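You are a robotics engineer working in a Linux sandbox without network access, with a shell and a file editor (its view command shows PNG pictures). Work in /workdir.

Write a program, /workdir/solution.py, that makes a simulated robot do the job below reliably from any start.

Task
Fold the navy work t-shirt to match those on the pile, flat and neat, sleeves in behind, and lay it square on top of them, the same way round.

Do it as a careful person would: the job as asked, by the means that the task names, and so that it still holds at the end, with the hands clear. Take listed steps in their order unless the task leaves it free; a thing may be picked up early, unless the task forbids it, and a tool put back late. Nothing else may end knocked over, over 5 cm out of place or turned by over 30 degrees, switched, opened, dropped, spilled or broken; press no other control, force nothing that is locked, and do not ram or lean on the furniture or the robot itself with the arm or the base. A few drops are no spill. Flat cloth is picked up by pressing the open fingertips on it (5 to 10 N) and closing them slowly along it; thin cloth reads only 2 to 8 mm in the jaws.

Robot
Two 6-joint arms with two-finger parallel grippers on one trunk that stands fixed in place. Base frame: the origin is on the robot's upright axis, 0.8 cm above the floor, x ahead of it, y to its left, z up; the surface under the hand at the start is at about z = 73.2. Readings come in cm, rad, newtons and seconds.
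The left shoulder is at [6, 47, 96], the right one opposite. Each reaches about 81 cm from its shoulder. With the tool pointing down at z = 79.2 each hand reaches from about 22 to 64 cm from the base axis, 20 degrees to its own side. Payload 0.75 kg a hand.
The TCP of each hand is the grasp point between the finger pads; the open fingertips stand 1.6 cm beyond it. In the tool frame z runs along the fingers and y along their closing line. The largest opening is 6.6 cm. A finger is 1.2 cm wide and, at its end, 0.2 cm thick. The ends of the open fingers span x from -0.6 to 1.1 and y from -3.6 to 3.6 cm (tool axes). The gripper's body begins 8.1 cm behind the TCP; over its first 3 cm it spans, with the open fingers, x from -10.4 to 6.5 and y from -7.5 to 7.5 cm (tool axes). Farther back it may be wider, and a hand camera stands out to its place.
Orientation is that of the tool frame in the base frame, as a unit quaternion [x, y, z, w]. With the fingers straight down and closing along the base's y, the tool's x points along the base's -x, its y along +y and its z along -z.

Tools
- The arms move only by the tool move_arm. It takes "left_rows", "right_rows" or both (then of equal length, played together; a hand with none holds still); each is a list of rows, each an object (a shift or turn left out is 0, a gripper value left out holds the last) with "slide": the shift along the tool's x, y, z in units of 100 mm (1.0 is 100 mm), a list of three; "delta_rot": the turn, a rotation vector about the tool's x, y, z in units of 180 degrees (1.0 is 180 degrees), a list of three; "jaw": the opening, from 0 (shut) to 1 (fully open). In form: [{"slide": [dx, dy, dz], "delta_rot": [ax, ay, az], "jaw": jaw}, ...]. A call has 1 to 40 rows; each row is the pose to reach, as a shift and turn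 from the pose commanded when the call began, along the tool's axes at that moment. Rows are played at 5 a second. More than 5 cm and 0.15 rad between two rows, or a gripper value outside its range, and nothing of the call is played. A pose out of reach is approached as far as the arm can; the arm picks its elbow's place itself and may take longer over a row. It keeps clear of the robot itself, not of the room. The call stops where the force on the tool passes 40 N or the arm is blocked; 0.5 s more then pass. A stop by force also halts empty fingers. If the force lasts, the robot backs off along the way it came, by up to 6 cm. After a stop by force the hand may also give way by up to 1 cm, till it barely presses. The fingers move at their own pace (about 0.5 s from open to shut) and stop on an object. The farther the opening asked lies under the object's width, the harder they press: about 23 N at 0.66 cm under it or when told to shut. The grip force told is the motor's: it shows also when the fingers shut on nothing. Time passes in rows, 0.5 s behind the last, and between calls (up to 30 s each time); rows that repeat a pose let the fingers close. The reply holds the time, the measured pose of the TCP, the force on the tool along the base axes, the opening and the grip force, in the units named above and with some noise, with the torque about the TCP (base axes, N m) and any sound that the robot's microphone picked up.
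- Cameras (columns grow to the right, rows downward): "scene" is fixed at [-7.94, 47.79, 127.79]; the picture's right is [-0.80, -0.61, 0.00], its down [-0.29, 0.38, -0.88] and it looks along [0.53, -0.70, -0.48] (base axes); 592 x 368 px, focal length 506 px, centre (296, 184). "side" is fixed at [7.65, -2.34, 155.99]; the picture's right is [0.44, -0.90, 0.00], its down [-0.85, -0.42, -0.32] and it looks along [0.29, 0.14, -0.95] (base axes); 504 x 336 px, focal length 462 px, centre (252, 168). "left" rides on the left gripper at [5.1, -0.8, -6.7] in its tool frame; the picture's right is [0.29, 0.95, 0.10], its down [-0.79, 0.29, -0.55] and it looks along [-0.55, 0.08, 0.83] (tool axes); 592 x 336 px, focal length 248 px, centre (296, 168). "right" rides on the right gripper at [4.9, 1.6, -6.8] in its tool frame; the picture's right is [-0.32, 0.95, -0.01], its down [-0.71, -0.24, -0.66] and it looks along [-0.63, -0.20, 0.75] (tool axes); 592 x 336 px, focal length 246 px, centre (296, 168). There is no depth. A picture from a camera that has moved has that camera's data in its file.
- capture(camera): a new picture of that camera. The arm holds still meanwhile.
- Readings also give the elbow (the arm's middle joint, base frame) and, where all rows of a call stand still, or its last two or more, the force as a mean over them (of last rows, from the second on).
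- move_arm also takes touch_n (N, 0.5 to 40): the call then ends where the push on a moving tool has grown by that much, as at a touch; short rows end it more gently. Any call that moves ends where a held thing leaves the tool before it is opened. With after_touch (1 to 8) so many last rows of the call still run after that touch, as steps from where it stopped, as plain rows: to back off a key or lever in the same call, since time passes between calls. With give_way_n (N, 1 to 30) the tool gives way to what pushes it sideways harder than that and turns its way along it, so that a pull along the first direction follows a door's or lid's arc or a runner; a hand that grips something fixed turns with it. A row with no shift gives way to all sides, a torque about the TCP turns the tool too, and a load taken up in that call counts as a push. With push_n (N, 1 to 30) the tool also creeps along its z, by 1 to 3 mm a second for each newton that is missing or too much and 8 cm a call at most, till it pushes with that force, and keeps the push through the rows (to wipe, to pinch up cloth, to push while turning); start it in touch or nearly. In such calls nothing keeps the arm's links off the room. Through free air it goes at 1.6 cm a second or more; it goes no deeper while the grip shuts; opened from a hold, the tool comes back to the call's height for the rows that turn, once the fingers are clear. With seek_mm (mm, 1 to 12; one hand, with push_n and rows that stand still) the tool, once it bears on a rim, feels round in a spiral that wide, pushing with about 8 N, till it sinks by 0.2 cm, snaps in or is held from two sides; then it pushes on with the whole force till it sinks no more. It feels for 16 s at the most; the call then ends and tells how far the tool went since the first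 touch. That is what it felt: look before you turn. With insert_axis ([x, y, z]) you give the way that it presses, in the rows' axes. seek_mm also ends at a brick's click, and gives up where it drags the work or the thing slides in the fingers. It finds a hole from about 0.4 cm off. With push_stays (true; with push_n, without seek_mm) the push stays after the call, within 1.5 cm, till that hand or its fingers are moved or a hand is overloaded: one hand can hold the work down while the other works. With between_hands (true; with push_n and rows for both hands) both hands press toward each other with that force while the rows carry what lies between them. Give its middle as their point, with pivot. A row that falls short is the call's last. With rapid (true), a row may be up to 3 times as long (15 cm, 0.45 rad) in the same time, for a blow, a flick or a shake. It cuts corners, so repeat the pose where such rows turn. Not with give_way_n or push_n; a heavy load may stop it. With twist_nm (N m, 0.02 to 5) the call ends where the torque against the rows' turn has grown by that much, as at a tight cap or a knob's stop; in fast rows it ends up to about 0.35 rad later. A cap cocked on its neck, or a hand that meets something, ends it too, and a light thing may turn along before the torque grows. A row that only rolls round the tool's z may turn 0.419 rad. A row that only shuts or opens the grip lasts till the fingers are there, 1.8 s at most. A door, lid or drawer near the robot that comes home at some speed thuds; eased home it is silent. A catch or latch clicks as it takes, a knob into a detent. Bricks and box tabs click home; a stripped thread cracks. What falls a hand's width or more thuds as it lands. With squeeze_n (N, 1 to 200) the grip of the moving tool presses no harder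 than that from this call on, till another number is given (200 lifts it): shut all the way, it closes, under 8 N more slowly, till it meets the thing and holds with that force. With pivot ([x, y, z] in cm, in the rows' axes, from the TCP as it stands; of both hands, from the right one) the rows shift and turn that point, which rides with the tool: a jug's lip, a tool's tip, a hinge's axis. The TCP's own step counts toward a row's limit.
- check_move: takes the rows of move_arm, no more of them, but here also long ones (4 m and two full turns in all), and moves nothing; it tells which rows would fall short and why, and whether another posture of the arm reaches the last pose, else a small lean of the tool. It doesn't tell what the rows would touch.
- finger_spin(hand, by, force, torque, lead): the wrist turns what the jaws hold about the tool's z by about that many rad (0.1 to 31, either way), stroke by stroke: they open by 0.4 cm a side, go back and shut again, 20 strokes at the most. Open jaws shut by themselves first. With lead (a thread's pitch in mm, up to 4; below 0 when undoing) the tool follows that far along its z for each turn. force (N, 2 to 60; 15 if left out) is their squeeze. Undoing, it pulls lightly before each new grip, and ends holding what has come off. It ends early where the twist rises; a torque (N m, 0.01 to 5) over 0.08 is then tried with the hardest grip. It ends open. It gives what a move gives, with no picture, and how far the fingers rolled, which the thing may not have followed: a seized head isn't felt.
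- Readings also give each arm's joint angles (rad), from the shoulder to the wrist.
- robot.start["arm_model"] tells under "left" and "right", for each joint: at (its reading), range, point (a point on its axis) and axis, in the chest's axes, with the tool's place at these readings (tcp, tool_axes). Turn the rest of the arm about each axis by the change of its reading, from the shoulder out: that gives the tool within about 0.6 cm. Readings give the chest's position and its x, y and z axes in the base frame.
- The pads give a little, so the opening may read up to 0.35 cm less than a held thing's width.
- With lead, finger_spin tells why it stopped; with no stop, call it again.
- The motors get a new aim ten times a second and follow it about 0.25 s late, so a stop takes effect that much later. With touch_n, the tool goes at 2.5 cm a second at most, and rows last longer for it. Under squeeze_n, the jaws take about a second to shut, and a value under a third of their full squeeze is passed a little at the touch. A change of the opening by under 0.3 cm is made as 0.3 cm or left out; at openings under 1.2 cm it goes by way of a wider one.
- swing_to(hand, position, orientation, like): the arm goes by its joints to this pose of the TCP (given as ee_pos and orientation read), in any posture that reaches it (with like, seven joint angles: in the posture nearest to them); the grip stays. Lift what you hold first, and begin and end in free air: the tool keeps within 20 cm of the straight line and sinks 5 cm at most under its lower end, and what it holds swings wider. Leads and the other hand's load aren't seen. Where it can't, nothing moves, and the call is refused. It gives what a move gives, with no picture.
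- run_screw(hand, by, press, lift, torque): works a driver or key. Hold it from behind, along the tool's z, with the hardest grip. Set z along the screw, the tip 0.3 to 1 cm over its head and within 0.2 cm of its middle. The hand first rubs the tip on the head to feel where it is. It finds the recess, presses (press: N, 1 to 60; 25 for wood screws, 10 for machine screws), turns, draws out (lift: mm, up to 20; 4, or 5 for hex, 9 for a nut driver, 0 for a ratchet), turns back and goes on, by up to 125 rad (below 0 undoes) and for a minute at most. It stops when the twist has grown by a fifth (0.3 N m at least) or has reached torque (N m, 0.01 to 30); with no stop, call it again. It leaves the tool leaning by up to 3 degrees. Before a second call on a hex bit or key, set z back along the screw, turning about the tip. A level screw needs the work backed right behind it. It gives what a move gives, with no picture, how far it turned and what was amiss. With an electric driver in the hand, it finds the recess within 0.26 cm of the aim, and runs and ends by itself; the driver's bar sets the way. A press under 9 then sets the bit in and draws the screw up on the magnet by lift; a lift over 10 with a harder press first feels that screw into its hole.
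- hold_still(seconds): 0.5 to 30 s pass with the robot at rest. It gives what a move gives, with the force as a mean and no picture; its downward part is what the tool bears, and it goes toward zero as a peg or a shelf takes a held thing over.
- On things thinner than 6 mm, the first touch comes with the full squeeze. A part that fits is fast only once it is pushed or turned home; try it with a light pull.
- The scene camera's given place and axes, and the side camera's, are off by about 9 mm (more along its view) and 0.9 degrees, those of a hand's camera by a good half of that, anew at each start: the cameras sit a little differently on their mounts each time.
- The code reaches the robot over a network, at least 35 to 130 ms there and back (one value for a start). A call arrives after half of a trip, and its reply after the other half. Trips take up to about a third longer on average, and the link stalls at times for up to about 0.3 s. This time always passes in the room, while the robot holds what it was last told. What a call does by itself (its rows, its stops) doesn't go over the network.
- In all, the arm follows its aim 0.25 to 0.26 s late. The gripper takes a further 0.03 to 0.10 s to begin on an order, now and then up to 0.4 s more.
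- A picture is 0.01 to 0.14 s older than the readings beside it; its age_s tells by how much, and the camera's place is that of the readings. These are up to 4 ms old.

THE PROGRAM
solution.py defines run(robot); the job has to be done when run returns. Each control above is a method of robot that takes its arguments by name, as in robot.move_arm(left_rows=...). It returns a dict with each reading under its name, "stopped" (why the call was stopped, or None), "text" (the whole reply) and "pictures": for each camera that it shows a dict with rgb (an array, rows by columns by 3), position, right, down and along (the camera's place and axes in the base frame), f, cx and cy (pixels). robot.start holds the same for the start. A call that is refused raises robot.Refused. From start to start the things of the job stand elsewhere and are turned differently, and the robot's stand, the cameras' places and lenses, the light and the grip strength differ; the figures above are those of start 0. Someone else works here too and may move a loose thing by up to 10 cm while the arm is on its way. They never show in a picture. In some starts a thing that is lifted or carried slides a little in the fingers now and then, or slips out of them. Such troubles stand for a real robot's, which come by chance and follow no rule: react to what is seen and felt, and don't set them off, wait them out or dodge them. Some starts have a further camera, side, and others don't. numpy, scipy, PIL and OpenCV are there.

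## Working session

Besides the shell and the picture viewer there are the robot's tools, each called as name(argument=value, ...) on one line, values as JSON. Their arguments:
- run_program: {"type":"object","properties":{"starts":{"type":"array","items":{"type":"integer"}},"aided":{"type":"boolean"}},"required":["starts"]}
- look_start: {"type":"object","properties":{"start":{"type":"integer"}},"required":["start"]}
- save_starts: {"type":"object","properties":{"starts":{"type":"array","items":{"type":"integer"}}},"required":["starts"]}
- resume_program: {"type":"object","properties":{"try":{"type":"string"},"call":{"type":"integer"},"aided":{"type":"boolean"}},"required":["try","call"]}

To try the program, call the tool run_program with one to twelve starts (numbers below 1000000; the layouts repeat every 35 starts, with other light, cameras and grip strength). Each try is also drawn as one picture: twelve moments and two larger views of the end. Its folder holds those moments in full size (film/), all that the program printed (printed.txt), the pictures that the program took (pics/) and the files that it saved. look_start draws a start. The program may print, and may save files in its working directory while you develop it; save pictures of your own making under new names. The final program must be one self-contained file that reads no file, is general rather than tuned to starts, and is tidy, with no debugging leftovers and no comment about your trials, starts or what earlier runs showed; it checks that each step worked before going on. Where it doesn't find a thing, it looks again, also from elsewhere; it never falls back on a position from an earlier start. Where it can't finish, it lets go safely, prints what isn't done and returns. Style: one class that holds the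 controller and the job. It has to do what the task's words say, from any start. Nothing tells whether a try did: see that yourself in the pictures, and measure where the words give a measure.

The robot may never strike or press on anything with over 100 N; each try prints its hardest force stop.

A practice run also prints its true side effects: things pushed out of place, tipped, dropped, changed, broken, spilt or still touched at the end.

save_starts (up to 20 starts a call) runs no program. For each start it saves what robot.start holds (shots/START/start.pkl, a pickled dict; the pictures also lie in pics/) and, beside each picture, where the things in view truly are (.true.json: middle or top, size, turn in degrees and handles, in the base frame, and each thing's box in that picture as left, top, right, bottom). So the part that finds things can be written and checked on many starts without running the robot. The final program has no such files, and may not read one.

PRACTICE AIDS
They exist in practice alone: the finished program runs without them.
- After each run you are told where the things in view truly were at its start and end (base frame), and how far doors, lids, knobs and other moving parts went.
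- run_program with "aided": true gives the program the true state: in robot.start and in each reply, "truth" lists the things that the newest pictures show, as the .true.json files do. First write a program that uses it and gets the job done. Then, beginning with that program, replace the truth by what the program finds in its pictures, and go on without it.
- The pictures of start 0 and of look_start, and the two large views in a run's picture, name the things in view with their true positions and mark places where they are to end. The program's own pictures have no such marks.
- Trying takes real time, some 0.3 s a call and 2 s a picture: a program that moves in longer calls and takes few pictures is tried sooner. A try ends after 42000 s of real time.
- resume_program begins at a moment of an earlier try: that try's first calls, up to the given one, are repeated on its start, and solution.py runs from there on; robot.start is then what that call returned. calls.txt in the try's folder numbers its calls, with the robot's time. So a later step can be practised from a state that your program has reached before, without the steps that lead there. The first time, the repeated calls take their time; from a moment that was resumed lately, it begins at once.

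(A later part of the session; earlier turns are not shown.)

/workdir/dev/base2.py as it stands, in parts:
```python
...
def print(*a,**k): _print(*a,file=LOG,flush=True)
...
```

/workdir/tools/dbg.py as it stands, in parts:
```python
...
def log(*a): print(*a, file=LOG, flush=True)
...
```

```bash
cd /workdir && cat src/3_vision.py src/4_find.py
```

```text
    # ---------------------------------------------------------------- seeing

    def shoot(self, camera):
        """A picture, with how the robot's errors bear on the pose of its camera."""
        view = dict(self.robot.capture(camera=camera)['pictures'][camera])
        view['position'] = np.array(view['position'], float)
        view['levers'] = np.zeros((6, len(self.errors)))
        view['levers'][:, ERRORS[camera]] = (levers(camera, *self.reading(camera), view['position'])
                                             if camera in HANDS else FIXED_DOUBT)
        self.keep(view, camera)  #D
        return view

    def look(self, spots, height=40.):
        """Pictures from above. spots: for each hand the place that it is to see."""
        goals = {}
        for h, spot in spots.items():
            way = np.asarray(spot, float) - SHOULDER[h][:2]
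            for lean in (15., 10., 5., 0., -6., -12.):
                out = np.linalg.norm(way) + 5 - lean / 6 - height * np.tan(np.radians(24 - lean))
                tip = np.r_[offset(SHOULDER[h], bearing(way), np.clip(out, 26, 46)), self.table + height - 8]
                tip[0] = max(tip[0], 27)
                axes = attitude(bearing(way), lean, bearing(way) + 180)
                if strain(h, tip, axes[None], self.table)[0] == 0:
                    break
            goals[h], self.yaw[h] = [(tip, axes)], bearing(way)
        self.glide(goals, jaw=1, hold=1)
        return [self.shoot(h) for h in spots]

    def flatten(self, view, image, height):
        """Draws an image of a view onto the chart, as if all that it shows lay at that height."""
        change = view['levers'] @ self.errors
        axes = Rotation.from_rotvec(change[:3]).apply([view['right'], view['down'], view['along']])
        lens = np.array([[view['f'], 0, view['cx']], [0, view['f'], view['cy']], [0, 0, 1]])
        plane = np.c_[[CELL, 0, 0], [0, CELL, 0], np.r_[ORIGIN, self.table + height] - view['position'] - change[3:]]
        return cv2.warpPerspective(image, lens @ axes @ plane, CHART, flags=cv2.INTER_LINEAR | cv2.WARP_INVERSE_MAP)

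    def colours(self, view, height):
        """Charts of where one view shows navy cloth, and where something light: the table, or the print."""
        rgb = self.flatten(view, cv2.GaussianBlur(np.float32(view['rgb']), (0, 0), 0.7), height)
        some = rgb[::6, ::6].reshape(-1, 3)
        some = some[some.min(1) > 0]
        if len(some) < 50:
            return np.zeros((2, *rgb.shape[:2]), bool)
        white = np.median(some[some.min(1) >= np.percentile(some.min(1), 92)], 0)
        red, green, blue = cv2.split(rgb / white + np.float32(0.03))
        navy = np.uint8((blue > 1.3 * red) & (blue > 1.2 * green))
        navy = cv2.dilate(cv2.morphologyEx(navy, cv2.MORPH_OPEN, disk(CELL)), disk(CELL)) > 0
        return navy, green > 0.6

    def chart(self, views, height=0.4):
        """Charts of the cloth, of the bare table round it and of the light print on it, as the views agree on them."""
        navy, light = np.any([self.colours(view, height) for view in views], 0)
        cloth = cv2.morphologyEx(np.uint8(navy), cv2.MORPH_CLOSE, disk(0.6)) > 0
        cloth = ndimage.binary_fill_holes(cloth & ~light)
        self.show(views, height, cloth, light)  #D
        return cloth, light & ~cloth, light & cloth

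    def landmarks(self, view):
        """Marks on the cloth that can be found again in other views: chart places, rays as read, descriptions."""
        grey = np.log(self.flatten(view, np.float32(view['rgb']).mean(2), 3) + 12)
        grey = np.uint8(np.clip(128 + 170 * (grey - cv2.GaussianBlur(grey, (0, 0), 12)), 0, 255))
        near = cv2.morphologyEx(np.uint8(self.colours(view, 3)[0]), cv2.MORPH_CLOSE, np.ones((31, 31)))
        sift = cv2.SIFT_create(600, contrastThreshold=0.02)
        marks = {k.pt: cv2.KeyPoint(*k.pt, k.size, 0, k.response, k.octave)
                 for k in sift.detect(grey, cv2.dilate(near, disk(0.4)))}
        if len(marks) < 6:
            return None
        marks, looks = sift.compute(grey, list(marks.values()))
        spots = ORIGIN + CELL * np.array([k.pt for k in marks])
        rays = np.c_[spots, np.full(len(spots), self.table + 3)] - view['position']
        return spots, rays / np.linalg.norm(rays, axis=1)[:, None], np.sqrt(looks / looks.sum(1)[:, None])

    def calibrate(self, views):
        """Finds the errors of arms and cameras, and a first table height, by making the views' rays meet."""
        self.errors[:] = 0
        found = [(i, marks) for i, marks in enumerate(map(self.landmarks, views)) if marks]
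        pairs = []
        for (i, (spots_i, rays_i, looks_i)), (j, (spots_j, rays_j, looks_j)) in itertools.combinations(found, 2):
            unlike = np.sqrt(np.maximum(2 - 2 * looks_i @ looks_j.T, 0))
            unlike[np.linalg.norm(spots_i[:, None] - spots_j, axis=2) > 14] = 9
            match, (best, second) = unlike.argmin(1), np.sort(unlike, 1)[:, :2].T
            good = np.flatnonzero((best < np.minimum(0.78 * second, 0.5)) & (best == unlike.min(0)[match]))
            if len(good) >= 6:
                pairs += [(i, j, rays_i[k], rays_j[match[k]]) for k in good[::max(1, len(good) // 30)]]
        if len(pairs) < 200:
            return False
        i, j, rays_i, rays_j = map(np.array, zip(*pairs))
        effects, cameras = np.array([v['levers'] for v in views]), np.array([v['position'] for v in views])

        def meet(errors):
            change = effects @ errors
            turns, eyes = Rotation.from_rotvec(change[:, :3]), cameras + change[:, 3:]
            a, b, base = turns[i].apply(rays_i), turns[j].apply(rays_j), eyes[j] - eyes[i]
            normal, off_a, off_b = np.cross(a, b), np.cross(base, a), np.cross(base, b)
            miss = (normal * base).sum(1) / np.sqrt((off_a ** 2 + off_b ** 2).sum(1))
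            return miss, eyes[i, 2] + a[:, 2] * (off_b * normal).sum(1) / (normal ** 2).sum(1)

        def costs(errors, scale):
            miss = meet(errors)[0] / scale
            return np.r_[np.sign(miss) * np.sqrt(2 * np.log1p(miss ** 2 / 2)), errors]

        for scale in (0.05, 0.015, 0.004):
            self.errors = least_squares(costs, self.errors, args=(scale,), max_nfev=25).x
        miss, z = meet(self.errors)
        self.table = np.percentile(z[abs(miss) < 0.005], 10) - 0.6
        self.aim = {h: self.amend(h, self.sent[h], 1) for h in HANDS}
        log('calibrated', len(miss), 'inliers %.2f' % np.mean(abs(miss) < 0.008), 'z', np.percentile(z[abs(miss) < 0.005], [5, 10, 50]))  #D
        return np.mean(abs(miss) < 0.008) > 0.75

    @staticmethod
    def outline(mask):
        """The border of the largest patch of a chart, counterclockwise, a point each CELL."""
        contours = cv2.findContours(np.uint8(mask), cv2.RETR_EXTERNAL, cv2.CHAIN_APPROX_NONE)[0]
        border = max(contours, key=cv2.contourArea, default=())
        if len(border) < 200:
            raise Setback('the cloth is not in sight')
        line = ORIGIN + CELL * border[::1 if cv2.contourArea(border, True) > 0 else -1, 0]
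        line = ndimage.gaussian_filter1d(line, 1, axis=0, mode='wrap')
        run = np.r_[0, np.cumsum(np.linalg.norm(np.diff(line, axis=0), axis=1))]
        return np.transpose([np.interp(np.arange(0, run[-1], CELL), run, c) for c in line.T])

    @staticmethod
    def corners(line, bare, least):
        """The indices at which an outline turns outward by at least that angle, with bare table round it."""
        span = int(1.6 / CELL)
        before, after = line - np.roll(line, span, 0), np.roll(line, -span, 0) - line
        turn = wrap(bearing(after.T) - bearing(before.T))
        peaks = np.flatnonzero((turn > least) & (turn == ndimage.maximum_filter1d(turn, 2 * span, mode='wrap')))
        clear = sample(cv2.dilate(np.uint8(bare), disk(1.4)), line)
        return [k for k in peaks if clear.take(range(k - span, k + span), mode='wrap').mean() > 0.85]

    @staticmethod
    def patches(cloth):
        """The separate things in a chart of cloth, also where they touch, the largest first."""
        cores, count = ndimage.label(ndimage.distance_transform_edt(cloth) > 9 / CELL)
        gap, nearest = ndimage.distance_transform_edt(cores == 0, return_indices=True)
        owner = cores[tuple(nearest)] * (cloth & (gap < 25 / CELL))
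        return sorted((owner == k + 1 for k in range(count)), key=np.sum, reverse=True)

    # ---------------------------------------------------------------- finding

    def find_edge(self, views):
        """The table's near edge, as x over y."""
        cloth, bare, _ = self.chart(views, 0)
        top = cv2.morphologyEx(np.uint8(cloth | bare), cv2.MORPH_CLOSE, disk(1))
        line = self.outline(cv2.morphologyEx(top, cv2.MORPH_OPEN, disk(3)))
        ys = [y for y in range(-40, 41, 2) if np.any(abs(line[:, 1] - y) < 0.5)]
        near = np.float32([(line[abs(line[:, 1] - y) < 0.5, 0].min(), y) for y in ys])
        dx, dy, x, y = cv2.fitLine(near, cv2.DIST_L1, 0, 0.01, 0.01).ravel()
        return np.poly1d([dx / dy, x - y * dx / dy])

    @staticmethod
    def badge(marks):
        """The middle of the largest solid patch of print, if there is one."""
        labels, count = ndimage.label(cv2.morphologyEx(np.uint8(marks), cv2.MORPH_OPEN, disk(1.6)))
        return places(max((labels == k + 1 for k in range(count)), key=np.sum)).mean(0) if count else None

    def measure_pile(self, views):
        """Finds the pile, the printed patch that is all but a rectangle, and takes its measures."""
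        cloth, _, marks = self.chart(views, 2.5)
        for patch in self.patches(cloth):
            points, badge = places(patch), self.badge(marks & patch)
            middle, size, angle = cv2.minAreaRect(np.float32(points))
            if badge is None or len(points) * CELL ** 2 < 0.82 * np.prod(size) or not 1.1 < max(size) / min(size) < 1.6:
                continue
            angle += 90 * (size[0] < size[1])
            angle += 180 * ((places(marks & patch).mean(0) - badge) @ heading(angle) > 0)
            band = abs((points - middle) @ heading(angle)) < 10
            self.size = np.array([max(size), band.sum() * CELL ** 2 / 20])
            self.pile = np.array(middle), wrap(angle)
            self.print = local(places(marks & patch)[::12], *self.pile)
            log('pile', self.pile, self.size, local(badge, *self.pile), len(self.print))  #D
            return True
        return False

    @staticmethod
    def match(terms, middle, angle, spin=2.):
        """The pose, near the given one, at which sets of points cover most of their charts, and that sum of shares."""
        terms = [(cv2.GaussianBlur(np.float32(chart), (0, 0), 2), points) for chart, points in terms]
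        for step, count in ((0.8, 18), (0.15, 8)):
            grid = middle + step * np.array(list(itertools.product(range(-count, count + 1), repeat=2)))
            fits = []
            for a in angle + spin * step * np.arange(-count, count + 1):
                turn = np.array([heading(a), heading(a + 90)])
                score = sum(sample(chart, grid[:, None] + points @ turn).mean(1) for chart, points in terms)
                fits.append((score.max(), a, grid[score.argmax()]))
            fit, angle, middle = max(fits, key=lambda f: f[0])
        return middle, angle, fit

    def match_pile(self, views, middle, angle, height=2.5):
        """The pose, near the given one, at which the pile's rim and print fit the pictures best, and how well."""
        cloth, bare, marks = self.chart(views, height)
        t = np.linspace(-0.85, 0.85, 12)
        rim = np.concatenate([np.c_[t, 0 * t + s][:, ::d] for s in (-1, 1) for d in (1, -1)])
        outward = np.trunc(rim)
        rim = rim * self.size / 2
        collar = outward[:, 0] > 0
        inner = np.r_[rim - outward * np.where(collar, 4.5, 0.6)[:, None], rim * 0.5]
        middle, angle, fit = self.match([(bare, rim + outward * 0.6), (cloth - 2. * bare - 1, inner), (marks, self.print)], middle, angle)
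        self.dots([offset(middle, angle, *(self.size / 2 * s)) for s in ((1, 1), (1, -1), (-1, -1), (-1, 1))], closed=True)  #D
        return middle, angle, fit

    def beside_pile(self, cloth, margin=2.):
        """A chart of cloth without the pile."""
        corners = [offset(*self.pile, *((self.size / 2 + margin) * s)) for s in ((1, 1), (1, -1), (-1, -1), (-1, 1))]
        labels, _ = ndimage.label(cv2.fillConvexPoly(np.uint8(cloth), np.int32((corners - ORIGIN) / CELL), 0))
        return labels == 1 + np.bincount(labels.ravel(), minlength=2)[1:].argmax()

    def hem_corners(self, views):
        """The two corners of the heap that lie toward the robot, far apart: for each hand its own."""
        cloth, bare, _ = self.chart(views)
        line = self.outline(self.beside_pile(cloth))
        corners = line[self.corners(line, bare, 42)]
        self.dots(corners, (0, 255, 255))  #D
        pairs = [(a, b) for a, b in itertools.permutations(corners, 2)
                 if HEM / 2 < np.linalg.norm(a - b) < HEM + 2 and abs(bearing(a - b) - 90) < 70
                 and max((line - a) @ heading(bearing(a - b) + 90)) < 6]
        if not pairs:
            raise Setback('the corners of the hem are not in sight')
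        return dict(zip(HANDS, min(pairs, key=lambda pair: sum(p[0] - self.edge(p[1]) for p in pair)
                                   - 0.7 * np.linalg.norm(pair[0] - pair[1]))))

    def waist(self, views, corners):
        """On the shirt laid with its hem flat: where the fold across meets each side. corners are guesses."""
        line = self.outline(self.beside_pile(self.chart(views)[0], 0.5))
        ends, axis = {}, bearing(corners['left'] - corners['right']) - 90
        for h, corner in corners.items():
            ahead, out = (local(line, corner, axis) * (1, SIDE[h])).T
            hem = ahead[(abs(ahead) < 8) & (abs(out + 5.5) < 3)]
            if len(hem) < 15:
                raise Setback('the hem is not in sight')
            fold = np.median(hem) - var('d', 33.)
            side = out[(abs(ahead - fold - 8) < 6) & (abs(out) < 7)]
            if len(side) < 15:
                raise Setback('the side of the shirt is not in sight')
            ends[h] = offset(corner, axis, fold, (np.median(side) - var('win', 2.2)) * SIDE[h])
            log('waist', h, 'hem %.1f +-%.1f side %.1f +-%.1f' % (np.median(hem), np.std(hem), np.median(side), np.std(side)), ends[h])  #D
        self.dots(ends.values())  #D
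        return ends

    def shoulder(self, views, neck, axis):
        """On the shirt folded in half: where the left fold starts, near the shoulder. neck and axis are guesses."""
        cloth, bare, marks = self.chart(views)
        shirt = self.beside_pile(cloth, 0.5)
        middle, angle, fit = self.match([(marks & shirt, self.print)], offset(neck, axis, 18), axis + 180, 0.7)
        if fit < 0.3:
            raise Setback('the print is not in sight')
        line = self.outline(shirt)
        tip = offset(middle, angle, self.size[0] / 2 + 0.5, -COLLAR / 2)
        tips = [p for p in line[self.corners(line, bare, 30)] if np.linalg.norm(p - tip) < 4]
        log('shoulder: print', middle, 'axis %.1f fit %.2f' % (angle - 180, fit), 'tips', [local(p, middle, angle) for p in tips])  #D
        tip = min(tips, key=lambda p: np.linalg.norm(p - tip), default=tip)
        axis = bearing(middle - tip) + np.degrees(np.arctan(COLLAR / (self.size[0] + 1)))
        spot = offset(tip, axis, 3.8 + var('sin', 3.3), (self.size[1] - COLLAR) / 2 + var('sh', 0.8))
        self.dots([middle, tip, spot]); log('shoulder: tip', tip, 'axis %.1f' % axis, spot)  #D
        return spot

    def fold_end(self, views, corner):
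        """On the shirt folded in half: where the left fold ends, near the far edge. corner is a guess."""
        cloth, bare, _ = self.chart(views)
        line = self.outline(cloth)
        ends = [k for k in self.corners(line, bare, 30) if np.linalg.norm(line[k] - corner) < 12]
        if not ends:
            raise Setback('the corner of the fold is not in sight')
        end = max(ends, key=lambda k: line[k] @ heading(55))
        fold = line.take(range(end, end - int(20 / CELL), -1), 0, mode='wrap')
        k = np.argmax(np.linalg.norm(fold - line[end], axis=1) > (HEM - self.size[1]) / 2 + var('hm', 0.3))
        spot = offset(fold[k], bearing(fold[k + 25] - fold[k - 25]) + 90, -var('hin', 2.5))
        self.dots([line[end], spot]); log('fold end', line[end], spot)  #D
        return spot
```

```bash
cd /workdir && cat tools/mock.py tools/off.py tools/cm.py tools/edges.py tools/res.py tools/pk.py tools/raw.py tools/ed.py; ls runs | tail -30; df -h . | tail -1
```

```text
# kinematic dry run with faked perception: python3 tools/mock.py START
import sys,os,pickle,numpy as np,glob,json
from scipy.spatial.transform import Rotation as Rot
S=int(sys.argv[1]);os.makedirs(f'/tmp/mock_start{S}',exist_ok=True);os.chdir(f'/tmp/mock_start{S}')
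ns={};exec(open('/workdir/dev/base.py').read(),ns);sys.path.insert(0,'/workdir/tools')
import dbg;from dbg import *
D=pickle.load(open(f'/tmp/new{S}.pkl','rb'))
class Refused(Exception):pass
class Robot:
    Refused=Refused
    def __init__(s):
        s.start=D['start'];s.p={h:np.array(s.start[h+'_ee_pos']) for h in HANDS};s.R={h:Rot.from_quat(s.start[h+'_orientation']).as_matrix() for h in s.p};s.w={h:6.6 for h in s.p};s.t=0;s.floor=0;s.q={}
    def reply(s):
        r=dict(stopped=None,text='',time_s=s.t,pictures={})
        for h in s.p:
            r[h+'_ee_pos']=s.p[h].tolist();r[h+'_orientation']=Rot.from_matrix(s.R[h]).as_quat().tolist()
            r[h+'_force']=[0,0,max(0,20*(D['zt']+s.floor+0.6-s.p[h][2]-1.6*s.R[h][2,2]))];r[h+'_gripper_width']=s.w[h];r[h+'_grip_force']=0
        return r
    def swing_to(s,hand,position,orientation,**k):
        s.p[hand]=np.array(position);s.R[hand]=Rot.from_quat(orientation).as_matrix();s.t+=1.5;s.q.pop(hand,0)
        if not ns['ok'](hand,s.p[hand],s.R[hand]):print('swing unreachable',hand,position)
        return s.reply()
    def capture(s,camera): return dict(pictures={camera:s.start['pictures'][camera]})
    def hold_still(s,seconds): s.t+=seconds;return s.reply()
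    def move_arm(s,left_rows=None,right_rows=None,**k):
        assert not(left_rows and right_rows) or len(left_rows)==len(right_rows)
        B={h:(s.p[h],s.R[h]) for h in HANDS};n=len(left_rows or right_rows);assert 1<=n<=40;gap=99
        for i in range(n):
            for h,rows in(('left',left_rows),('right',right_rows)):
                if not rows:continue
                r=rows[i];p0,R0=B[h];p=p0+R0@np.array(r.get('slide',[0,0,0]))*10;R=R0@Rot.from_rotvec(np.array(r.get('delta_rot',[0,0,0]))*np.pi).as_matrix()
                m=3 if k.get('rapid') else 1
                assert np.linalg.norm(p-s.p[h])<=5*m,('step',h,p,s.p[h])
                assert Rot.from_matrix(R@s.R[h].T).magnitude()<=0.15*m,'turn'
                q,d=ns['ik'](h,p,R)
                if q is None or abs(q).max()>3.0 or q[1]>1.21 or q[-2]>2.18:print(J.stage,'limit',h,p.round(1),q,d)
                elif h in s.q and abs(q-s.q[h]).max()>0.5:print(J.stage,'jump',h,p.round(1),s.q[h],q)
                if q is not None:s.q[h]=q
                s.p[h],s.R[h]=p,R
                if 'jaw' in r:s.w[h]=max(0.25,6.6*r['jaw'])
            a,b=[s.p[h]+(np.vstack([HULL,[[8,0,-8],[0,0,0]]])+[0,0,TIP])@s.R[h].T for h in HANDS];g=np.linalg.norm(a[:,None]-b,axis=2)
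            if g.min()<gap: gap=g.min();where=(i,n,np.unravel_index(g.argmin(),g.shape)[0].item(),np.unravel_index(g.argmin(),g.shape)[1].item(),*[(s.p[h].round(),s.R[h][:,2].round(1)) for h in HANDS])
        if gap<4:print(J.stage,'hands close',round(gap,1),str(where).replace('array',''))
        s.t+=0.5+0.2*n
        return s.reply()
R=Robot()
class Fake(Debug):
    def keep(s,*a):pass
    def show(s,*a):pass
    def dots(s,*a,**k):pass
    def calibrate(s,v):s.table=D['zt'];return True
    def V(s):
        s.errors=D['errors'];return [p for p in D['V'] if p['cam'] in HANDS]
    def chart(s,v,h=.4):
        o=Debug.chart(s,s.V(),h);s.errors=0*s.errors;return o
    def press(s,spots,height=0.,*a,**k):
        R.floor=height if height>2 else 0;return Debug.press(s,spots,height,*a,**k)
    def match_pile(s,v,m,a,h=0):return np.array(m),a,1
    def shoulder(s,v,n,a):return offset(n,a,6.1,14.7)
    def fold_end(s,v,c):return offset(c,15,-2.5,-9.7)
    def waist(s,v,c):return {h:c[h]-(32,2.2*SIDE[h]) for h in HANDS}
exec(open('/workdir/tools/mock_extra.py').read()) if os.path.exists('/workdir/tools/mock_extra.py') else 0
J=Fake(R);J.run();print('done t=',round(R.t,1));os.system("grep -E '!!|===|TROU|^stroke' log.txt | head -40")
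import sys,glob,pickle,numpy as np,cv2
sys.path.insert(0,'/workdir/tools')
import dbg;from dbg import *
from crop import load
def job(view,out='/tmp/off_'):
    J=Debug.__new__(Debug);J.__dict__.update(view['me']);J.out=out;J.nshow=0;J.im=None;J.show=lambda *a:None;J.dots=lambda *a,**k:None;return J
def draw(J): del J.show,J.dots
# cm.py out run pattern x0 x1 y0 y1 scale cols starts...  : montage of crops of the chart pictures
import sys,glob,cv2,numpy as np
sys.path.insert(0,'/workdir/tools')
from mont import mont
out,run,pat=sys.argv[1:4];x0,x1,y0,y1,sc=map(float,sys.argv[4:9]);cols=int(sys.argv[9])
ims=[];lab=[]
for s in sys.argv[10:]:
  for p in pat.split(','):
    p,_,k=p.partition(':')
    f=sorted(glob.glob(f'/workdir/runs/{run}_start{s}/c*_{p}.png'))
    if not f: continue
    im=cv2.imread(f[int(k or 0)])
    r0=int(440-(x1-6)/.2);r1=int(440-(x0-6)/.2);c0=int(750-(y1+80)/.2);c1=int(750-(y0+80)/.2)
    ims.append(im[max(r0,0):r1,max(c0,0):c1]);lab.append(s+' '+p)
cv2.imwrite(out,mont(ims,cols,sc,lab))
# edges.py RUN [stage]: packet edges in the true pile frame (box is +-18.6, +-14.3), from the hand camera
import sys,glob,re
sys.path.insert(0,'/workdir/tools')
from off import *
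np.set_printoptions(precision=1,suppress=True,sign=' ',linewidth=200)
def edges(J,V,c,yaw,h):
    cloth,bare,marks=J.chart(V,h);line=J.outline(cloth);line=line[sample(cv2.dilate(np.uint8(bare),disk(1.0)),line)>0];p=local(line,c,yaw)
    def med(m,k): return np.median(p[m,k]) if m.sum()>2 else np.nan
    x,y=p.T;o=[med((abs(x-a)<3)&(y*s>8)&(y*s<20),1) for s in (1,-1) for a in (10,0,-11)]+[med((abs(y-a)<3)&(x<-10),0) for a in (9,-9)]+[x[(abs(y-a)<5)&(x<25)].max(initial=0) or np.nan for a in (7,-7)]
    m,a,f=J.match([(marks,J.print)],c,yaw,0.7)
    return np.r_[o,local(m,c,yaw),a-yaw]
rows=[];print('      left(col mid fold)  right(col mid fold) bottom(l r) tips(l r) print x y a | believed pile - true')
for d in sorted(glob.glob(f'/workdir/runs/{sys.argv[1]}_start*'),key=lambda d:int(d.split('start')[1])):
    st=sys.argv[2] if len(sys.argv)>2 else 'check'
    V=load(d.split('/')[-1],st,['right'])[-(2 if st=='check' else 1):]
    if not V: continue
    J=job(V[0]);p=V[-1]['things']['fold'];c=np.array(p['centre'][:2]);yaw=p['yaw']+90
    e=np.r_[edges(J,V,c,yaw,p['centre'][2]+(0.3 if st=='fetch' else 2.2)-J.table),local(J.pile[0],c,yaw),J.pile[1]-yaw];rows.append(e)
    print(d.split('start')[1].rjust(4),' '.join('%5.1f'%x for x in e),re.sub(r"[{}' ]",'',open(d+'/log.txt').readline()[4:-1]))
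print('mean',' '.join('%5.1f'%x for x in np.nanmedian(rows,0)));print(' std',' '.join('%5.1f'%x for x in np.nanstd(rows,0)))
# res.py RUN [stage]: true box of the shirt relative to the pile at the last truth of a stage
import sys,glob,re,ast,numpy as np
np.set_printoptions(precision=1,suppress=True,linewidth=200)
def truths(f):
    st='';out=[]
    for l in open(f):
        if l.startswith('==='): st=l.split()[1]
        if l.startswith('truth') and 'corners=' in l:
            d={k:ast.literal_eval(v) for k,v in re.findall(r'(\w+)=(\S+)',l)}
            m=re.search(r'pile (\[.*\]) (\S+)',l)
            if m: d['pile']=np.array(ast.literal_eval(m[1]));d['yaw']=float(m[2])
            out.append((st,d))
    return out
if __name__=='__main__':
  for f in sorted(glob.glob(f'/workdir/runs/{sys.argv[1]}_start*/log.txt')):
    T=[d for s,d in truths(f) if s==(sys.argv[2] if len(sys.argv)>2 else 'check')]
    if not T: continue
    d=T[-1];a=np.radians(d['yaw']);R=np.array([[np.cos(a),-np.sin(a),0],[np.sin(a),np.cos(a),0],[0,0,1]])
    c=(np.array(d['corners'])-d['pile'])@R;o=(np.array(d['own_corners'])-d['pile'])@R;n=(np.array(d['neck'])-d['pile'])@R
    e=[c[1,:2]-c[0,:2],c[2,:2]-c[1,:2]];e.sort(key=lambda v:-abs(v[0])/np.linalg.norm(v))
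    print(f.split('start')[1][:-8].rjust(4),'L %.1f W %.1f turn %.0f'%(np.linalg.norm(e[0]),np.linalg.norm(e[1]),np.degrees(np.arctan(e[0][1]/e[0][0]))),'mid',c.mean(0)[:2],'top %.1f'%(d['top_z']-d['pile'][2]),'neck',n[:2],'hem',o[0],o[1],'slv',o[2,:2],o[3,:2],d['lies_open'])
# pk.py cols RUN:STAGE:CAM[:index] ... : packet seen from above in the true pile's frame, with the pile's true box
import sys,cv2,numpy as np
sys.path.insert(0,'/workdir/tools')
from crop import load,grid
from scipy.spatial.transform import Rotation
def view(v,c,yaw,z,res=7,H=25):
    me=v['me'];ch=v['levers']@me['errors'];ax=Rotation.from_rotvec(ch[:3]).apply([v['right'],v['down'],v['along']])
    K=np.array([[v['f'],0,v['cx']],[0,v['f'],v['cy']],[0,0,1]]);a=np.radians(yaw)
    u=np.array([np.cos(a),np.sin(a),0]);w=np.array([-np.sin(a),np.cos(a),0])
    P=np.c_[-w/res,-u/res,np.r_[c[:2],z]+H*(u+w)-v['position']-ch[3:]]
    im=cv2.warpPerspective(v['rgb'],K@ax@P,(2*H*res,2*H*res),flags=cv2.INTER_CUBIC|cv2.WARP_INVERSE_MAP)
    im=np.uint8(np.clip(im[...,::-1]*(330/np.percentile(v['rgb'].reshape(-1,3),90,axis=0)[::-1]),0,255)).copy()
    cv2.rectangle(im,(int((H-14.3)*res),int((H-18.6)*res)),(int((H+14.3)*res),int((H+18.6)*res)),(0,0,255),1)
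    return im
if __name__=='__main__':
    ims=[]
    for s in sys.argv[2:]:
        r,st,c,*i=s.split(':');V=load(r.replace('_','_start',1),st,[c])
        if not V:continue
        v=V[int(i[0]) if i else -1];p=v['things']['fold']
        im=view(v,np.array(p['centre']),p['yaw']+90,p['centre'][2]+2.2);cv2.putText(im,r+' '+c,(2,12),0,0.45,(0,0,255),1);ims.append(im)
    grid(ims,int(sys.argv[1]))
# raw.py cols scale RUN:STAGE:CAM[:index] ...   raw pictures -> view/a.png
import sys,cv2,numpy as np
sys.path.insert(0,'/workdir/tools')
from crop import load
from mont import mont
ims=[];lab=[]
for s in sys.argv[3:]:
    r,st,c,*i=s.split(':');V=load(r.replace('_','_start'),st,[c])
    for k in ([int(j) for j in i[0].split(',')] if i else range(len(V))):
        if k>=len(V): continue
        im=np.float32(V[k]['rgb'][...,::-1]);im=np.uint8(255*np.clip(im/np.percentile(im,97),0,1)**0.6)
        ims.append(im);lab.append(f'{r} {st} {k}')
cv2.imwrite('/workdir/view/a.png',mont(ims,int(sys.argv[1]),float(sys.argv[2]),lab))
def sub(f,*pairs):
    p='/workdir/src/'+f;s=open(p).read()
    for a,b in zip(pairs[::2],pairs[1::2]):
        assert s.count(a)==1,(f,a,s.count(a));s=s.replace(a,b)
    open(p,'w').write(s)
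def put(f,start,end,text):
    p='/workdir/src/'+f;s=open(p).read();a=s.index(start);b=s.index(end,a+1) if end else len(s)
    open(p,'w').write(s[:a]+text+s[b:])
025_start28
025_start3
025_start30
025_start5
025_start7
025_start9
026_start1
026_start10
026_start2
026_start21
026_start23
026_start26
026_start28
026_start3
026_start30
026_start5
026_start7
026_start9
027_start0
027_start11
027_start12
027_start13
027_start2
027_start21
027_start23
027_start26
027_start4
027_start6
027_start7
027_start8
/dev/vda        252G  4.6G   77G   6% /
```

```bash
cd /workdir && for s in 7 4; do echo "## $s"; awk '/=== fetch/,/=== return/' runs/027_start$s/log.txt | sed -E 's/truth .*pile/truth pile/' | cut -c1-170; done; grep -h '===' runs/027_start4/log.txt
```

```text
## 7
=== fetch t=92.0 real=788 #66
[ 789 t=94.0 #67] | r [ 36. -21.9 27. ] e=[ 0. 0.1 -1. ] ln=0 F=[3 4 1] w=6.59
[ 792 t=96.3 #68] | l [37.1 10.6 1.5] e=[ 0.1 0.2 -0.5] ln=0 F=[0 0 1] w=0.0
[ 811 t=97.5 #69] | l [37.1 10.5 0.2] e=[0.2 0.2 0. ] ln=0 F=[ 0 0 11] w=0.0
stroke (array([ 43.67, -49.83]), np.float64(2.174738645553589)) (array([ 48.02, -21.99]), np.float64(-54.910741143789245)) [ 29.1  -45.21] [43.99 -7.25]
[ 856 t=100.0 #70] | r [ 28.9 -45.1 5.7] e=[-0.2 0.1 0.1] ln=0 F=[1 0 0] w=1.37
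[ 877 t=101.1 #71] | r [ 29.1 -45.2 3.8] e=[-0.1 0.1 0. ] ln=0 F=[-1 0 8] w=1.37
[ 955 t=104.6 #72] | r [44.8 -7.4 3.6] e=[ 0.4 -1.1 -0.2] ln=0 F=[-6 -9 9] w=1.26
[ 995 t=106.0 #73] | r [44.1 -7.1 11.3] e=[-0.3 -0.8 -2.7] ln=0 F=[ 0 0 -2] w=1.37
[ 1045 t=108.2 #74] | r [ 36.7 -22.1 34.5] e=[ 0.2 0.1 -1.5] ln=10 F=[ 0 0 -2] w=6.59
pile [ 44.02 -21.99] -73.7 fit 0.90
truth pile [42.6, -22.4, 77.0] -71.0
stroke (array([ 44.02, -21.99]), np.float64(-73.71074114378925)) (array([ 48.86, -22.03]), np.float64(-57.774403685984666)) [ 38.12 -38.7 ] [ 47.77 -39.72]
[ 1116 t=111.1 #76] | r [ 38.2 -38.8 5.5] e=[ 0.1 -0.1 -0.1] ln=0 F=[0 0 1] w=1.33
[ 1145 t=112.3 #77] | r [ 38.1 -38.9 3.7] e=[ 0. -0.2 0. ] ln=0 F=[ 1 -1 4] w=1.33
[ 1166 t=113.1 #78] | r [ 38.1 -38.8 3.5] e=[ 0.1 -0.2 0.2] ln=0 F=[-3 -1 15] w=1.33
[ 1201 t=114.5 #79] | r [ 48.3 -39.3 3.5] e=[-0.5 0.5 0.2] ln=0 F=[-8 0 16] w=1.33
[ 1234 t=115.8 #80] | r [ 48.1 -39.7 12.2] e=[-0.6 0.1 -1.8] ln=0 F=[ 0 0 -2] w=1.33
[ 1281 t=118.0 #81] | r [ 37.3 -22.3 35.4] e=[-0.2 -0.3 -0.6] ln=10 F=[-4 -3 -4] w=6.59
pile [ 49.31 -21.88] -59.0 fit 1.02
truth pile [48.3, -22.3, 77.0] -57.0
[ 1313 t=120.0 #83] | l [36.6 11.1 9.9] e=[-0.4 0.7 -2.1] ln=0 F=[ 0 -1 -2] w=0.0
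=== sides t=120.0 real=1313 #83
[ 1314 t=121.9 #84] | l [46.7 25.2 31.4] e=[ 0. -0.2 -0.6] ln=10 F=[-7 4 -4] w=6.59 | r [ 35.2 -11.5 31.2] e=[ 0.1 -0.1 -0.8] ln=10 F=[-5 -6 -4] w=6.59
fold end [58.95 31.34] [60.95 21.64]
truth pile [48.3, -22.3, 77.0] -57.0
span 27.400214999288636 26.105962624518117 axis 20.609016940141075
[ 1318 t=126.4 #88] | l [56.4 21.6 15. ] e=[-0.5 -0.1 -1. ] ln=0 F=[-7 4 -1] w=6.59
[ 1325 t=129.1 #89] | l [60.3 21.6 1.4] e=[-0.7 -0.1 -0.7] ln=6 F=[ 0 -1 1] w=6.59 | r [36.7 11.9 1.8] e=[ 0.2 -0.5 -0.9] ln=37 F=[2 1 2] w=6.59
[ 1346 t=130.2 #90] | l [60.9 21.4 0.2] e=[-0.5 -0.2 -0. ] ln=6 F=[-8 3 8] w=6.59 | r [36.8 12.4 0.8] e=[ 0.5 -0.5 0. ] ln=37 F=[-2 -7 9] w=6.59
[ 1416 t=133.2 #91] | l [60.2 21.8 0.4] e=[-1.2 0.1 -2.8] ln=6 F=[ 1 -1 -1] w=0.67 | r [36.5 11.8 1.1] e=[ 0.1 -1. -2.7] ln=37 F=[ 3 8 -2] w=0.59
PINCH sides 0 {'left': 0.67, 'right': 0.59}
[ 1546 t=140.3 #92] | l [ 31.6 -14.5 56.3] e=[ 1.2 -0.4 -2.3] ln=84 F=[ 1 3 -5] w=0.52 | r [ 45.9 -37.5 57.6] e=[ 0.2 1.9 -1. ] ln=42 F=[-1 6 4] w=0.52
truth pile [48.3, -22.3, 77.0] -57.0
[ 1686 t=147.5 #95] | l [ 34.7 -12.3 8. ] e=[ 0.3 0.6 -1.1] ln=22 F=[0 2 1] w=0.52 | r [ 47.9 -35.8 7.7] e=[-0.7 0.7 -1.3] ln=0 F=[ 2 4 -2] w=0.52
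[ 1717 t=148.7 #96] | l [ 31.7 -15.1 6.3] e=[ 1. 0.5 -0.6] ln=24 F=[ 3 -2 3] w=0.52 | r [ 45.3 -38.3 5.9] e=[-0.6 1. -1. ] ln=0 F=[ 4 4 -1] w=0.52
[ 1758 t=150.6 #99] | l [ 28.9 -15. 11.5] e=[-0.1 0.8 -3.3] ln=26 F=[ 2 -3 -2] w=2.92 | r [ 44. -40.6 13.2] e=[-0.9 0. -1.6] ln=0 F=[ 0 0 -2] w=3.03
=== check t=150.6 real=1758 #99
[ 1765 t=153.8 #100] | l [30. 29.8 29.5] e=[-0. -0.2 -0.5] ln=0 F=[ 2 -2 1] w=2.92 | r [ 44.6 -40.6 24.6] e=[-0.4 0. -1.4] ln=0 F=[ 0 0 -2] w=3.03
[ 1767 t=155.7 #101] | r [ 36.8 -22.9 35.2] e=[-0.3 -0.2 -0.8] ln=5 F=[-3 -3 -3] w=6.59
[ 1768 t=157.1 #103] | r [ 42.4 -32. 35.1] e=[-0.3 0. -0.9] ln=5 F=[-5 -1 -4] w=6.59
truth pile [48.1, -22.3, 77.0] -55.0
=== return t=157.1 real=1770 #106
## 4
=== fetch t=90.0 real=737 #64
[ 738 t=92.0 #65] | r [ 35.9 -21.7 27. ] e=[-0.1 0.3 -1. ] ln=0 F=[3 2 1] w=6.6
[ 739 t=94.4 #66] | l [37.3 11.8 1.8] e=[-0.1 0.2 -0.2] ln=0 F=[ 0 -1 1] w=0.0
[ 752 t=95.6 #67] | l [37.4 11.8 0.2] e=[-0.2 0.4 0.1] ln=0 F=[-2 3 10] w=0.0
stroke (array([ 50.1 , -48.23]), np.float64(8.130046844482422)) (array([ 47.68, -22.43]), np.float64(-57.00392824043788)) [ 36.56 -55.4 ] [ 35.48 -13.16]
[ 806 t=98.3 #68] | r [ 36.4 -55.5 5.5] e=[-0.2 -0.1 -0. ] ln=0 F=[2 0 0] w=1.32
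[ 831 t=99.5 #69] | r [ 36.6 -55.5 3.7] e=[-0.1 -0.1 -0. ] ln=0 F=[ 1 -1 1] w=1.32
[ 849 t=100.3 #70] | r [ 36.6 -55.5 3.5] e=[-0.1 -0.1 0.4] ln=0 F=[-5 -1 18] w=1.31
[ 949 t=104.2 #71] | r [ 36.5 -13.7 3.5] e=[ 1.1 -1.5 0.4] ln=0 F=[-1 -9 15] w=1.3
[ 991 t=105.5 #72] | r [ 35.1 -13. 11.9] e=[-0.3 -0.9 -2.1] ln=0 F=[-1 -1 -2] w=1.32
[ 1047 t=107.5 #73] | r [ 36.3 -22.4 34.6] e=[ 0. 0. -1.4] ln=10 F=[-1 -2 -3] w=6.6
pile [ 50.73 -16.18] -27.9 fit 1.05
truth pile [50.9, -16.2, 77.0] -26.0
stroke (array([ 50.73, -16.18]), np.float64(-27.903928240437878)) (array([ 47.67, -23.06]), np.float64(-51.412562332446484)) [ 68.33 -13.76] [ 64.77 -27.86]
[ 1142 t=111.0 #75] | r [ 67.3 -14. 4.2] e=[-1.1 -0.2 -1.8] ln=34 F=[-8 -4 1] w=1.33
[ 1175 t=112.2 #76] | r [ 68.5 -13.3 3.7] e=[-0.5 0.3 -0.5] ln=34 F=[-8 -4 7] w=1.32
[ 1219 t=114.0 #77] | r [ 63.8 -27.9 3.5] e=[-0.7 0.9 -0.7] ln=6 F=[-7 0 4] w=1.31
[ 1251 t=115.4 #78] | r [ 63.8 -28.7 11. ] e=[-0.7 0.1 -3. ] ln=10 F=[ 0 1 -2] w=1.33
[ 1304 t=118.0 #79] | r [ 35.9 -23.5 34.6] e=[ 0.2 0. -1.4] ln=10 F=[ 0 0 -2] w=6.58
pile [ 47.82 -21.76] -54.5 fit 1.07
truth pile [47.5, -22.5, 77.0] -56.0
[ 1336 t=120.0 #81] | l [36.9 12.5 10. ] e=[-0.6 0.9 -2. ] ln=0 F=[ 0 0 -2] w=0.0
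=== sides t=120.0 real=1336 #81
[ 1337 t=122.2 #82] | l [46.5 25.4 31.1] e=[-0.1 0. -0.9] ln=10 F=[-6 2 -4] w=6.59 | r [ 35.1 -11.5 31.2] e=[ 0. -0.1 -0.8] ln=10 F=[-5 -5 -4] w=6.58
fold end [56.65 32.97] [59.38 23.54]
truth pile [47.5, -22.5, 77.0] -56.0
span 26.153492871645497 24.495838488526395 axis 23.917146674773925
[ 1341 t=126.7 #86] | l [54.8 23.8 14.8] e=[-0.5 0.2 -1.2] ln=0 F=[-6 2 -1] w=6.59
[ 1346 t=129.6 #87] | l [59. 23.7 1.2] e=[-0.4 0.1 -0.8] ln=0 F=[0 1 1] w=6.59 | r [37.1 13. 1.8] e=[ 0.1 -0.6 -0.9] ln=40 F=[0 0 1] w=6.58
[ 1373 t=130.8 #88] | l [59.4 23.5 0.1] e=[-0.3 0.1 -0.1] ln=0 F=[-7 3 9] w=6.58 | r [37.3 13.6 0.7] e=[ 0.4 -0.4 -0.2] ln=40 F=[-2 -7 8] w=6.57
[ 1524 t=136.9 #89] | l [58.6 23.8 0.5] e=[-1.1 0.4 -2.7] ln=0 F=[ 2 -2 -2] w=0.58 | r [37. 13.1 1.2] e=[ 0.1 -0.9 -2.6] ln=40 F=[ 3 8 -3] w=0.79
PINCH sides 0 {'left': 0.58, 'right': 0.79}
[ 1665 t=144.0 #90] | l [ 30.5 -16.2 56.1] e=[ 1.8 -0.2 -2.5] ln=86 F=[ 2 1 -5] w=0.57 | r [ 44.9 -36.9 57.6] e=[-0.2 2.2 -0.9] ln=40 F=[-4 8 0] w=0.52
truth pile [47.5, -22.5, 77.0] -56.0
[ 1806 t=151.3 #93] | l [ 33. -14.1 8.3] e=[ 0.5 0.3 -0.8] ln=24 F=[ 2 -2 1] w=0.56 | r [ 47.1 -35.2 7.9] e=[-0.7 0.7 -1.1] ln=0 F=[ 3 4 -2] w=0.51
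[ 1832 t=152.3 #94] | l [ 30.2 -16.4 5.8] e=[ 1.4 0.8 -1. ] ln=26 F=[1 5 2] w=0.57 | r [ 44.7 -37.8 6. ] e=[-0.7 1.2 -0.8] ln=0 F=[ 1 7 -1] w=0.52
[ 1893 t=155.3 #97] | l [ 27.3 -16.9 11.1] e=[ 0.1 0.6 -3.7] ln=28 F=[ 2 0 -3] w=2.97 | r [ 43.7 -40.4 13.3] e=[-0.8 -0. -1.5] ln=0 F=[-1 0 -1] w=3.02
=== check t=155.3 real=1893 #97
[ 1900 t=158.7 #98] | l [29.7 30.2 29.2] e=[-0.3 0.2 -0.8] ln=0 F=[ 2 -3 1] w=2.97 | r [ 44.1 -40.4 24.6] e=[-0.4 -0.1 -1.4] ln=0 F=[ 0 0 -2] w=3.02
[ 1901 t=160.5 #99] | r [ 37.5 -21. 35. ] e=[-0.3 -0.1 -1. ] ln=10 F=[-5 -4 -4] w=6.6
[ 1902 t=162.0 #101] | r [ 42. -31.7 34.6] e=[ 0.2 0.1 -1.4] ln=5 F=[6 3 2] w=6.6
truth pile [47.5, -22.5, 77.0] -56.0
=== return t=162.0 real=1904 #104
=== survey t=0.0 real=0 #0
=== spread t=37.4 real=42 #39
=== half t=60.4 real=351 #48
=== sides t=87.2 real=731 #60
=== fetch t=90.0 real=737 #64
=== sides t=120.0 real=1336 #81
=== check t=155.3 real=1893 #97
=== return t=162.0 real=1904 #104
```

```bash
cd /workdir && for s in 6 26; do echo "## $s"; awk '/=== fetch/,/=== return/' runs/027_start$s/log.txt | sed -E 's/truth .*pile/truth pile/; s/np.float64|array//g' | cut -c1-150 | head -32; done; cat > /tmp/pe.py <<'E'
import glob,re,numpy as np,ast
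for f in sorted(glob.glob('/workdir/runs/02[67]_start*/log.txt')):
    L=open(f).read().split('\n');o=[];st=''
    for i,l in enumerate(L):
        if l.startswith('==='): st=l.split()[1]
        if l.startswith('pile '):
            n=[float(x) for x in re.findall(r'-?\d+\.\d*',l.replace('float64',''))][:3]
            t=next(x for x in L[i:] if x.startswith('truth'));m=re.search(r'pile (\[.*\]) (\S+)',t);c=ast.literal_eval(m[1])
            o.append('%s(%.1f %.1f %.1f)'%(st[0],n[0]-c[0],n[1]-c[1],n[2]-float(m[2])))
    print(f.split('/')[-2],' '.join(o))
E
python3 /tmp/pe.py
```

```text
## 6
=== fetch t=88.0 real=714 #65
[ 715 t=90.0 #66] | r [ 36.2 -21.9 26.9] e=[ 0.2 0.1 -1.1] ln=0 F=[4 3 0] w=6.6
[ 718 t=92.4 #67] | l [36. 11.7 1.6] e=[-0. 0.3 -0.4] ln=0 F=[ 0 -1 1] w=0.0
[ 740 t=93.5 #68] | l [36.2 11.6 0.4] e=[0.1 0.4 0.2] ln=0 F=[-3 5 14] w=0.0
stroke (([ 47.95, -41.15]), (11.309974670410156)) (([ 49.38, -19.59]), (-44.35510011179248)) [ 35.15 -48.89] [ 35.77 -13.39]
[ 792 t=96.0 #69] | r [ 35. -48.8 5.3] e=[-0.1 0.1 -0.2] ln=0 F=[1 0 0] w=1.32
[ 818 t=97.1 #70] | r [ 35.2 -48.9 3.7] e=[-0.1 0.1 -0. ] ln=0 F=[-1 -1 12] w=1.32
[ 909 t=100.5 #71] | r [ 36.2 -13.5 3.6] e=[ 0.4 -1.1 -0.1] ln=0 F=[-2 -7 11] w=1.26
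[ 946 t=101.9 #72] | r [ 35.3 -13.1 11.9] e=[-0.5 -0.7 -2.1] ln=0 F=[ 0 0 -2] w=1.32
[ 998 t=103.9 #73] | r [ 36.8 -21.1 35.2] e=[-0.3 -0. -0.8] ln=10 F=[-5 -3 -3] w=6.6
pile [ 47.33 -21.19] -49.3 fit 1.00
truth pile [48.4, -21.7, 77.5] -51.0
[ 1039 t=105.8 #75] | l [35.5 12.1 10. ] e=[-0.6 0.7 -2. ] ln=0 F=[ 0 -1 -3] w=0.0
=== sides t=105.8 real=1039 #75
[ 1040 t=107.8 #76] | l [44.2 26.7 31.1] e=[-0.2 0. -0.9] ln=5 F=[-4 3 -2] w=6.57 | r [ 34.9 -11.5 31.2] e=[-0.1 -0.2 -0.8] ln=5 F=[-4 -5 -2] w=6.6
fold end [59.06 31.29] [61.53 21.46]
truth pile [48.4, -21.7, 77.5] -51.0
span 28.36782037564518 27.150883224706078 axis 17.219555748495274
[ 1044 t=112.5 #80] | l [57. 21.4 14.8] e=[-0.5 -0.1 -1.2] ln=2 F=[-8 4 -1] w=6.57
[ 1051 t=115.1 #81] | l [60.7 21.6 0.9] e=[-0.8 0.1 -1.1] ln=7 F=[-8 4 2] w=6.57 | r [35.4 13. 1.7] e=[-0.2 -0.4 -0.9] ln=37 F=[0 1 1] w=6.6
[ 1082 t=116.2 #82] | l [61.9 21.1 0.7] e=[-0.2 -0.3 0.5] ln=7 F=[-8 2 14] w=6.57 | r [35.8 13.5 0.8] e=[ 0.1 -0.2 0. ] ln=37 F=[-1 -8 9] w=6.6
[ 1187 t=119.1 #83] | l [61.3 21.3 0.9] e=[-0.8 -0. -2.4] ln=7 F=[ 8 -5 0] w=0.63 | r [35.6 12.8 1. ] e=[-0.1 -0.9 -2.8] ln=37 F=[ 2 6 -2] w=0.51
PINCH sides 0 {'left': 0.63, 'right': 0.51}
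[ 1345 t=126.4 #84] | l [ 29.2 -16.4 56. ] e=[ 1.9 -0.2 -2.6] ln=88 F=[ 1 2 -4] w=0.6 | r [ 47.3 -37.5 57.5] e=[ 0.2 1.8 -1. ] ln=44 F=[0 6 4] w=0.51
truth pile [48.4, -21.7, 77.5] -51.0
[ 1482 t=133.2 #87] | l [ 32.8 -12.3 7.8] e=[ 0.4 0.7 -1.2] ln=20 F=[0 6 0] w=0.54 | r [ 50.4 -33.6 7.4] e=[-0.7 1. -1.6] ln=0 F=[ 4 4 -2] w=0.48
[ 1517 t=134.6 #88] | l [ 28.9 -17.1 6.1] e=[ 1.3 0.7 -0.7] ln=26 F=[ 3 -1 2] w=0.54 | r [ 46.6 -38.4 5.7] e=[-0.7 1.2 -1.1] ln=0 F=[3 5 0] w=0.51
[ 1563 t=136.6 #91] | l [ 25.9 -17.5 11.6] e=[-0.1 0.6 -3.2] ln=30 F=[ 3 -9 -1] w=2.94 | r [ 45.9 -41.1 13.1] e=[-0.7 0.1 -1.7] ln=0 F=[ 1 0 -3] w=3.0
=== check t=136.6 real=1563 #91
[ 1566 t=140.8 #92] | l [30. 29.8 29.3] e=[ 0. -0.2 -0.7] ln=0 F=[ 3 -1 1] w=2.94 | r [ 46.2 -41.1 24.4] e=[-0.4 0.1 -1.6] ln=0 F=[ 0 0 -2] w=3.0
[ 1567 t=142.7 #93] | r [ 36.8 -21.1 35.1] e=[-0.1 -0.2 -0.9] ln=10 F=[-4 -5 -4] w=6.6
[ 1568 t=144.2 #95] | r [ 42. -30.9 34.9] e=[ 0.1 0.1 -1.1] ln=5 F=[5 2 3] w=6.6
## 26
=== fetch t=87.8 real=752 #63
[ 753 t=89.7 #64] | r [ 35.9 -21.7 26.8] e=[-0.1 0.3 -1.2] ln=0 F=[3 4 0] w=6.59
[ 757 t=92.1 #65] | l [37.4 11.8 1.7] e=[-0.2 0.2 -0.3] ln=0 F=[ 0 -1 1] w=0.0
[ 779 t=93.2 #66] | l [37.5 11.7 0.5] e=[-0.2 0.2 0.4] ln=0 F=[-4 5 16] w=0.0
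stroke (([ 41.7, -41.4]), (0.0)) (([ 48.1 , -21.86]), (-54.362972029426444)) [ 27.1  -46.62] [ 35.35 -13.03]
[ 833 t=95.7 #67] | r [ 27. -46.6 5.6] e=[-0.1 0. -0.1] ln=0 F=[2 0 1] w=1.34
[ 861 t=96.9 #68] | r [ 27.1 -46.6 3.9] e=[-0. 0.1 0. ] ln=0 F=[1 2 2] w=1.34
[ 879 t=97.6 #69] | r [ 27.2 -46.6 3.7] e=[0. 0. 0.4] ln=0 F=[-7 -1 35] w=1.34
[ 904 t=98.7 #70] stopped in row 2 (right hand): the force on the tool passed its limit at 48 N (the readings are from after the stop); the commanded 
TROUBLE a move ended early (stopped in row 2 (right hand): the force on the tool passed its limit at 48 N (the readings are from after the stop); the 
026_start1 s(-0.5 -0.8 -1.2) f(0.3 0.4 1.6) r(-0.7 -2.1 1.7) r(-0.9 -2.1 1.1)
026_start10 s(-0.6 -0.2 1.6) f(0.2 0.8 1.6) r(-0.4 -0.7 5.1) r(-0.1 -1.3 3.3)
026_start2 s(-0.1 -0.2 -0.5) f(0.2 0.2 -1.8) r(-1.1 -0.8 -2.2) r(-0.5 -1.7 -4.1)
026_start21 s(-0.9 -0.2 0.6) f(-0.3 0.5 -0.2) f(-0.6 0.3 0.7) r(-1.7 -1.1 2.0) r(-0.6 -0.8 -4.3)
026_start23 s(-0.2 0.9 -1.7) f(0.5 0.6 -3.4) r(-0.4 0.4 2.3) r(-0.6 0.0 -1.6) r(-0.8 -0.1 -3.5)
026_start26 s(0.0 -0.3 -1.0) f(0.6 0.2 -0.5) r(-0.3 -1.0 1.1) r(0.1 -1.5 -1.8)
026_start28 s(-0.6 -0.9 0.1) f(-0.9 0.0 -0.1) r(-1.5 -1.2 0.2) r(0.1 -1.9 0.9)
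026_start3 s(-0.8 -0.8 0.2) f(-0.6 0.3 -0.7) r(-0.9 0.2 5.0) r(-0.8 0.1 4.1) r(-0.9 -1.4 -3.0)
026_start30 s(-1.3 0.3 -1.6) f(-1.0 0.3 0.1) r(-1.8 -0.7 -0.1) r(-1.7 -0.9 -1.5) r(-1.5 -1.1 -1.3) r(-1.5 -0.8 1.5)
026_start5 s(-1.1 -0.1 -1.1) f(-1.2 0.3 -1.4) r(-2.5 -1.2 6.1) r(-2.3 -1.4 5.8) r(-2.5 -1.2 5.1)
026_start7 s(-0.4 0.5 -1.4) f(0.4 0.8 -1.7) f(0.5 0.6 -0.9) r(1.5 1.3 -1.7) r(0.8 0.8 -1.3) r(0.2 -0.5 -3.0)
026_start9 s(0.0 -0.4 -0.4) f(-0.1 0.2 2.3) r(-0.4 -1.5 0.3) r(0.1 -1.7 -0.8)
027_start0 s(-0.9 0.2 0.0) f(-1.0 0.6 0.5) f(-0.5 1.3 2.8) r(-1.0 1.5 4.9) r(-1.3 -0.2 2.0)
027_start11 s(-0.6 0.1 -0.6) f(-1.0 0.2 -2.1) f(-0.6 0.7 -0.9)
027_start12 s(-0.3 -1.4 -0.6) f(-0.7 -1.0 -1.7) f(-0.2 -0.4 -0.2) r(-0.4 0.2 0.6) r(-0.6 -1.7 0.4)
027_start13 s(0.2 -0.8 -1.3) f(0.5 0.0 0.7) r(-0.9 -0.2 4.2) r(-0.5 -0.8 -1.7) r(-0.7 -0.3 3.4)
027_start2 s(0.0 -0.3 -1.0) f(0.1 -0.1 -1.6) r(-0.1 -0.0 -4.6) r(-0.3 -0.8 -2.6)
027_start21 s(-0.5 0.1 -0.8) f(-0.2 0.3 -0.2) f(-0.4 0.2 -0.3) r(-0.5 -0.3 -0.2) r(-0.1 -0.5 -0.2) r(-0.1 -1.0 -3.2)
027_start23 s(-0.2 0.7 -1.7) f(-0.1 0.3 1.1) r(-0.4 0.8 3.3) r(-1.2 -1.0 -0.9)
027_start26 s(-0.1 -0.1 -1.0)
027_start4 s(0.0 -0.2 0.1) f(-0.2 0.0 -1.9) f(0.3 0.7 1.5) r(1.0 1.6 0.8) r(-0.4 -0.2 0.1) r(-0.0 -0.5 0.4)
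027_start6 s(-1.2 -0.4 -1.7) f(-1.1 0.5 1.7) r(1.6 1.9 -7.8) r(-0.6 1.9 -8.4)
027_start7 s(-0.3 0.3 -1.8) f(1.4 0.4 -2.7) f(1.0 0.4 -2.0) r(3.3 0.3 -5.0) r(1.9 0.4 -6.5) r(2.1 0.8 -7.6) r(1.8 0.7 -4.9)
027_start8 s(-0.3 -0.2 0.5) f(-0.3 0.5 0.7) r(-0.9 -0.7 0.3) r(-0.1 -0.8 -0.3)
```

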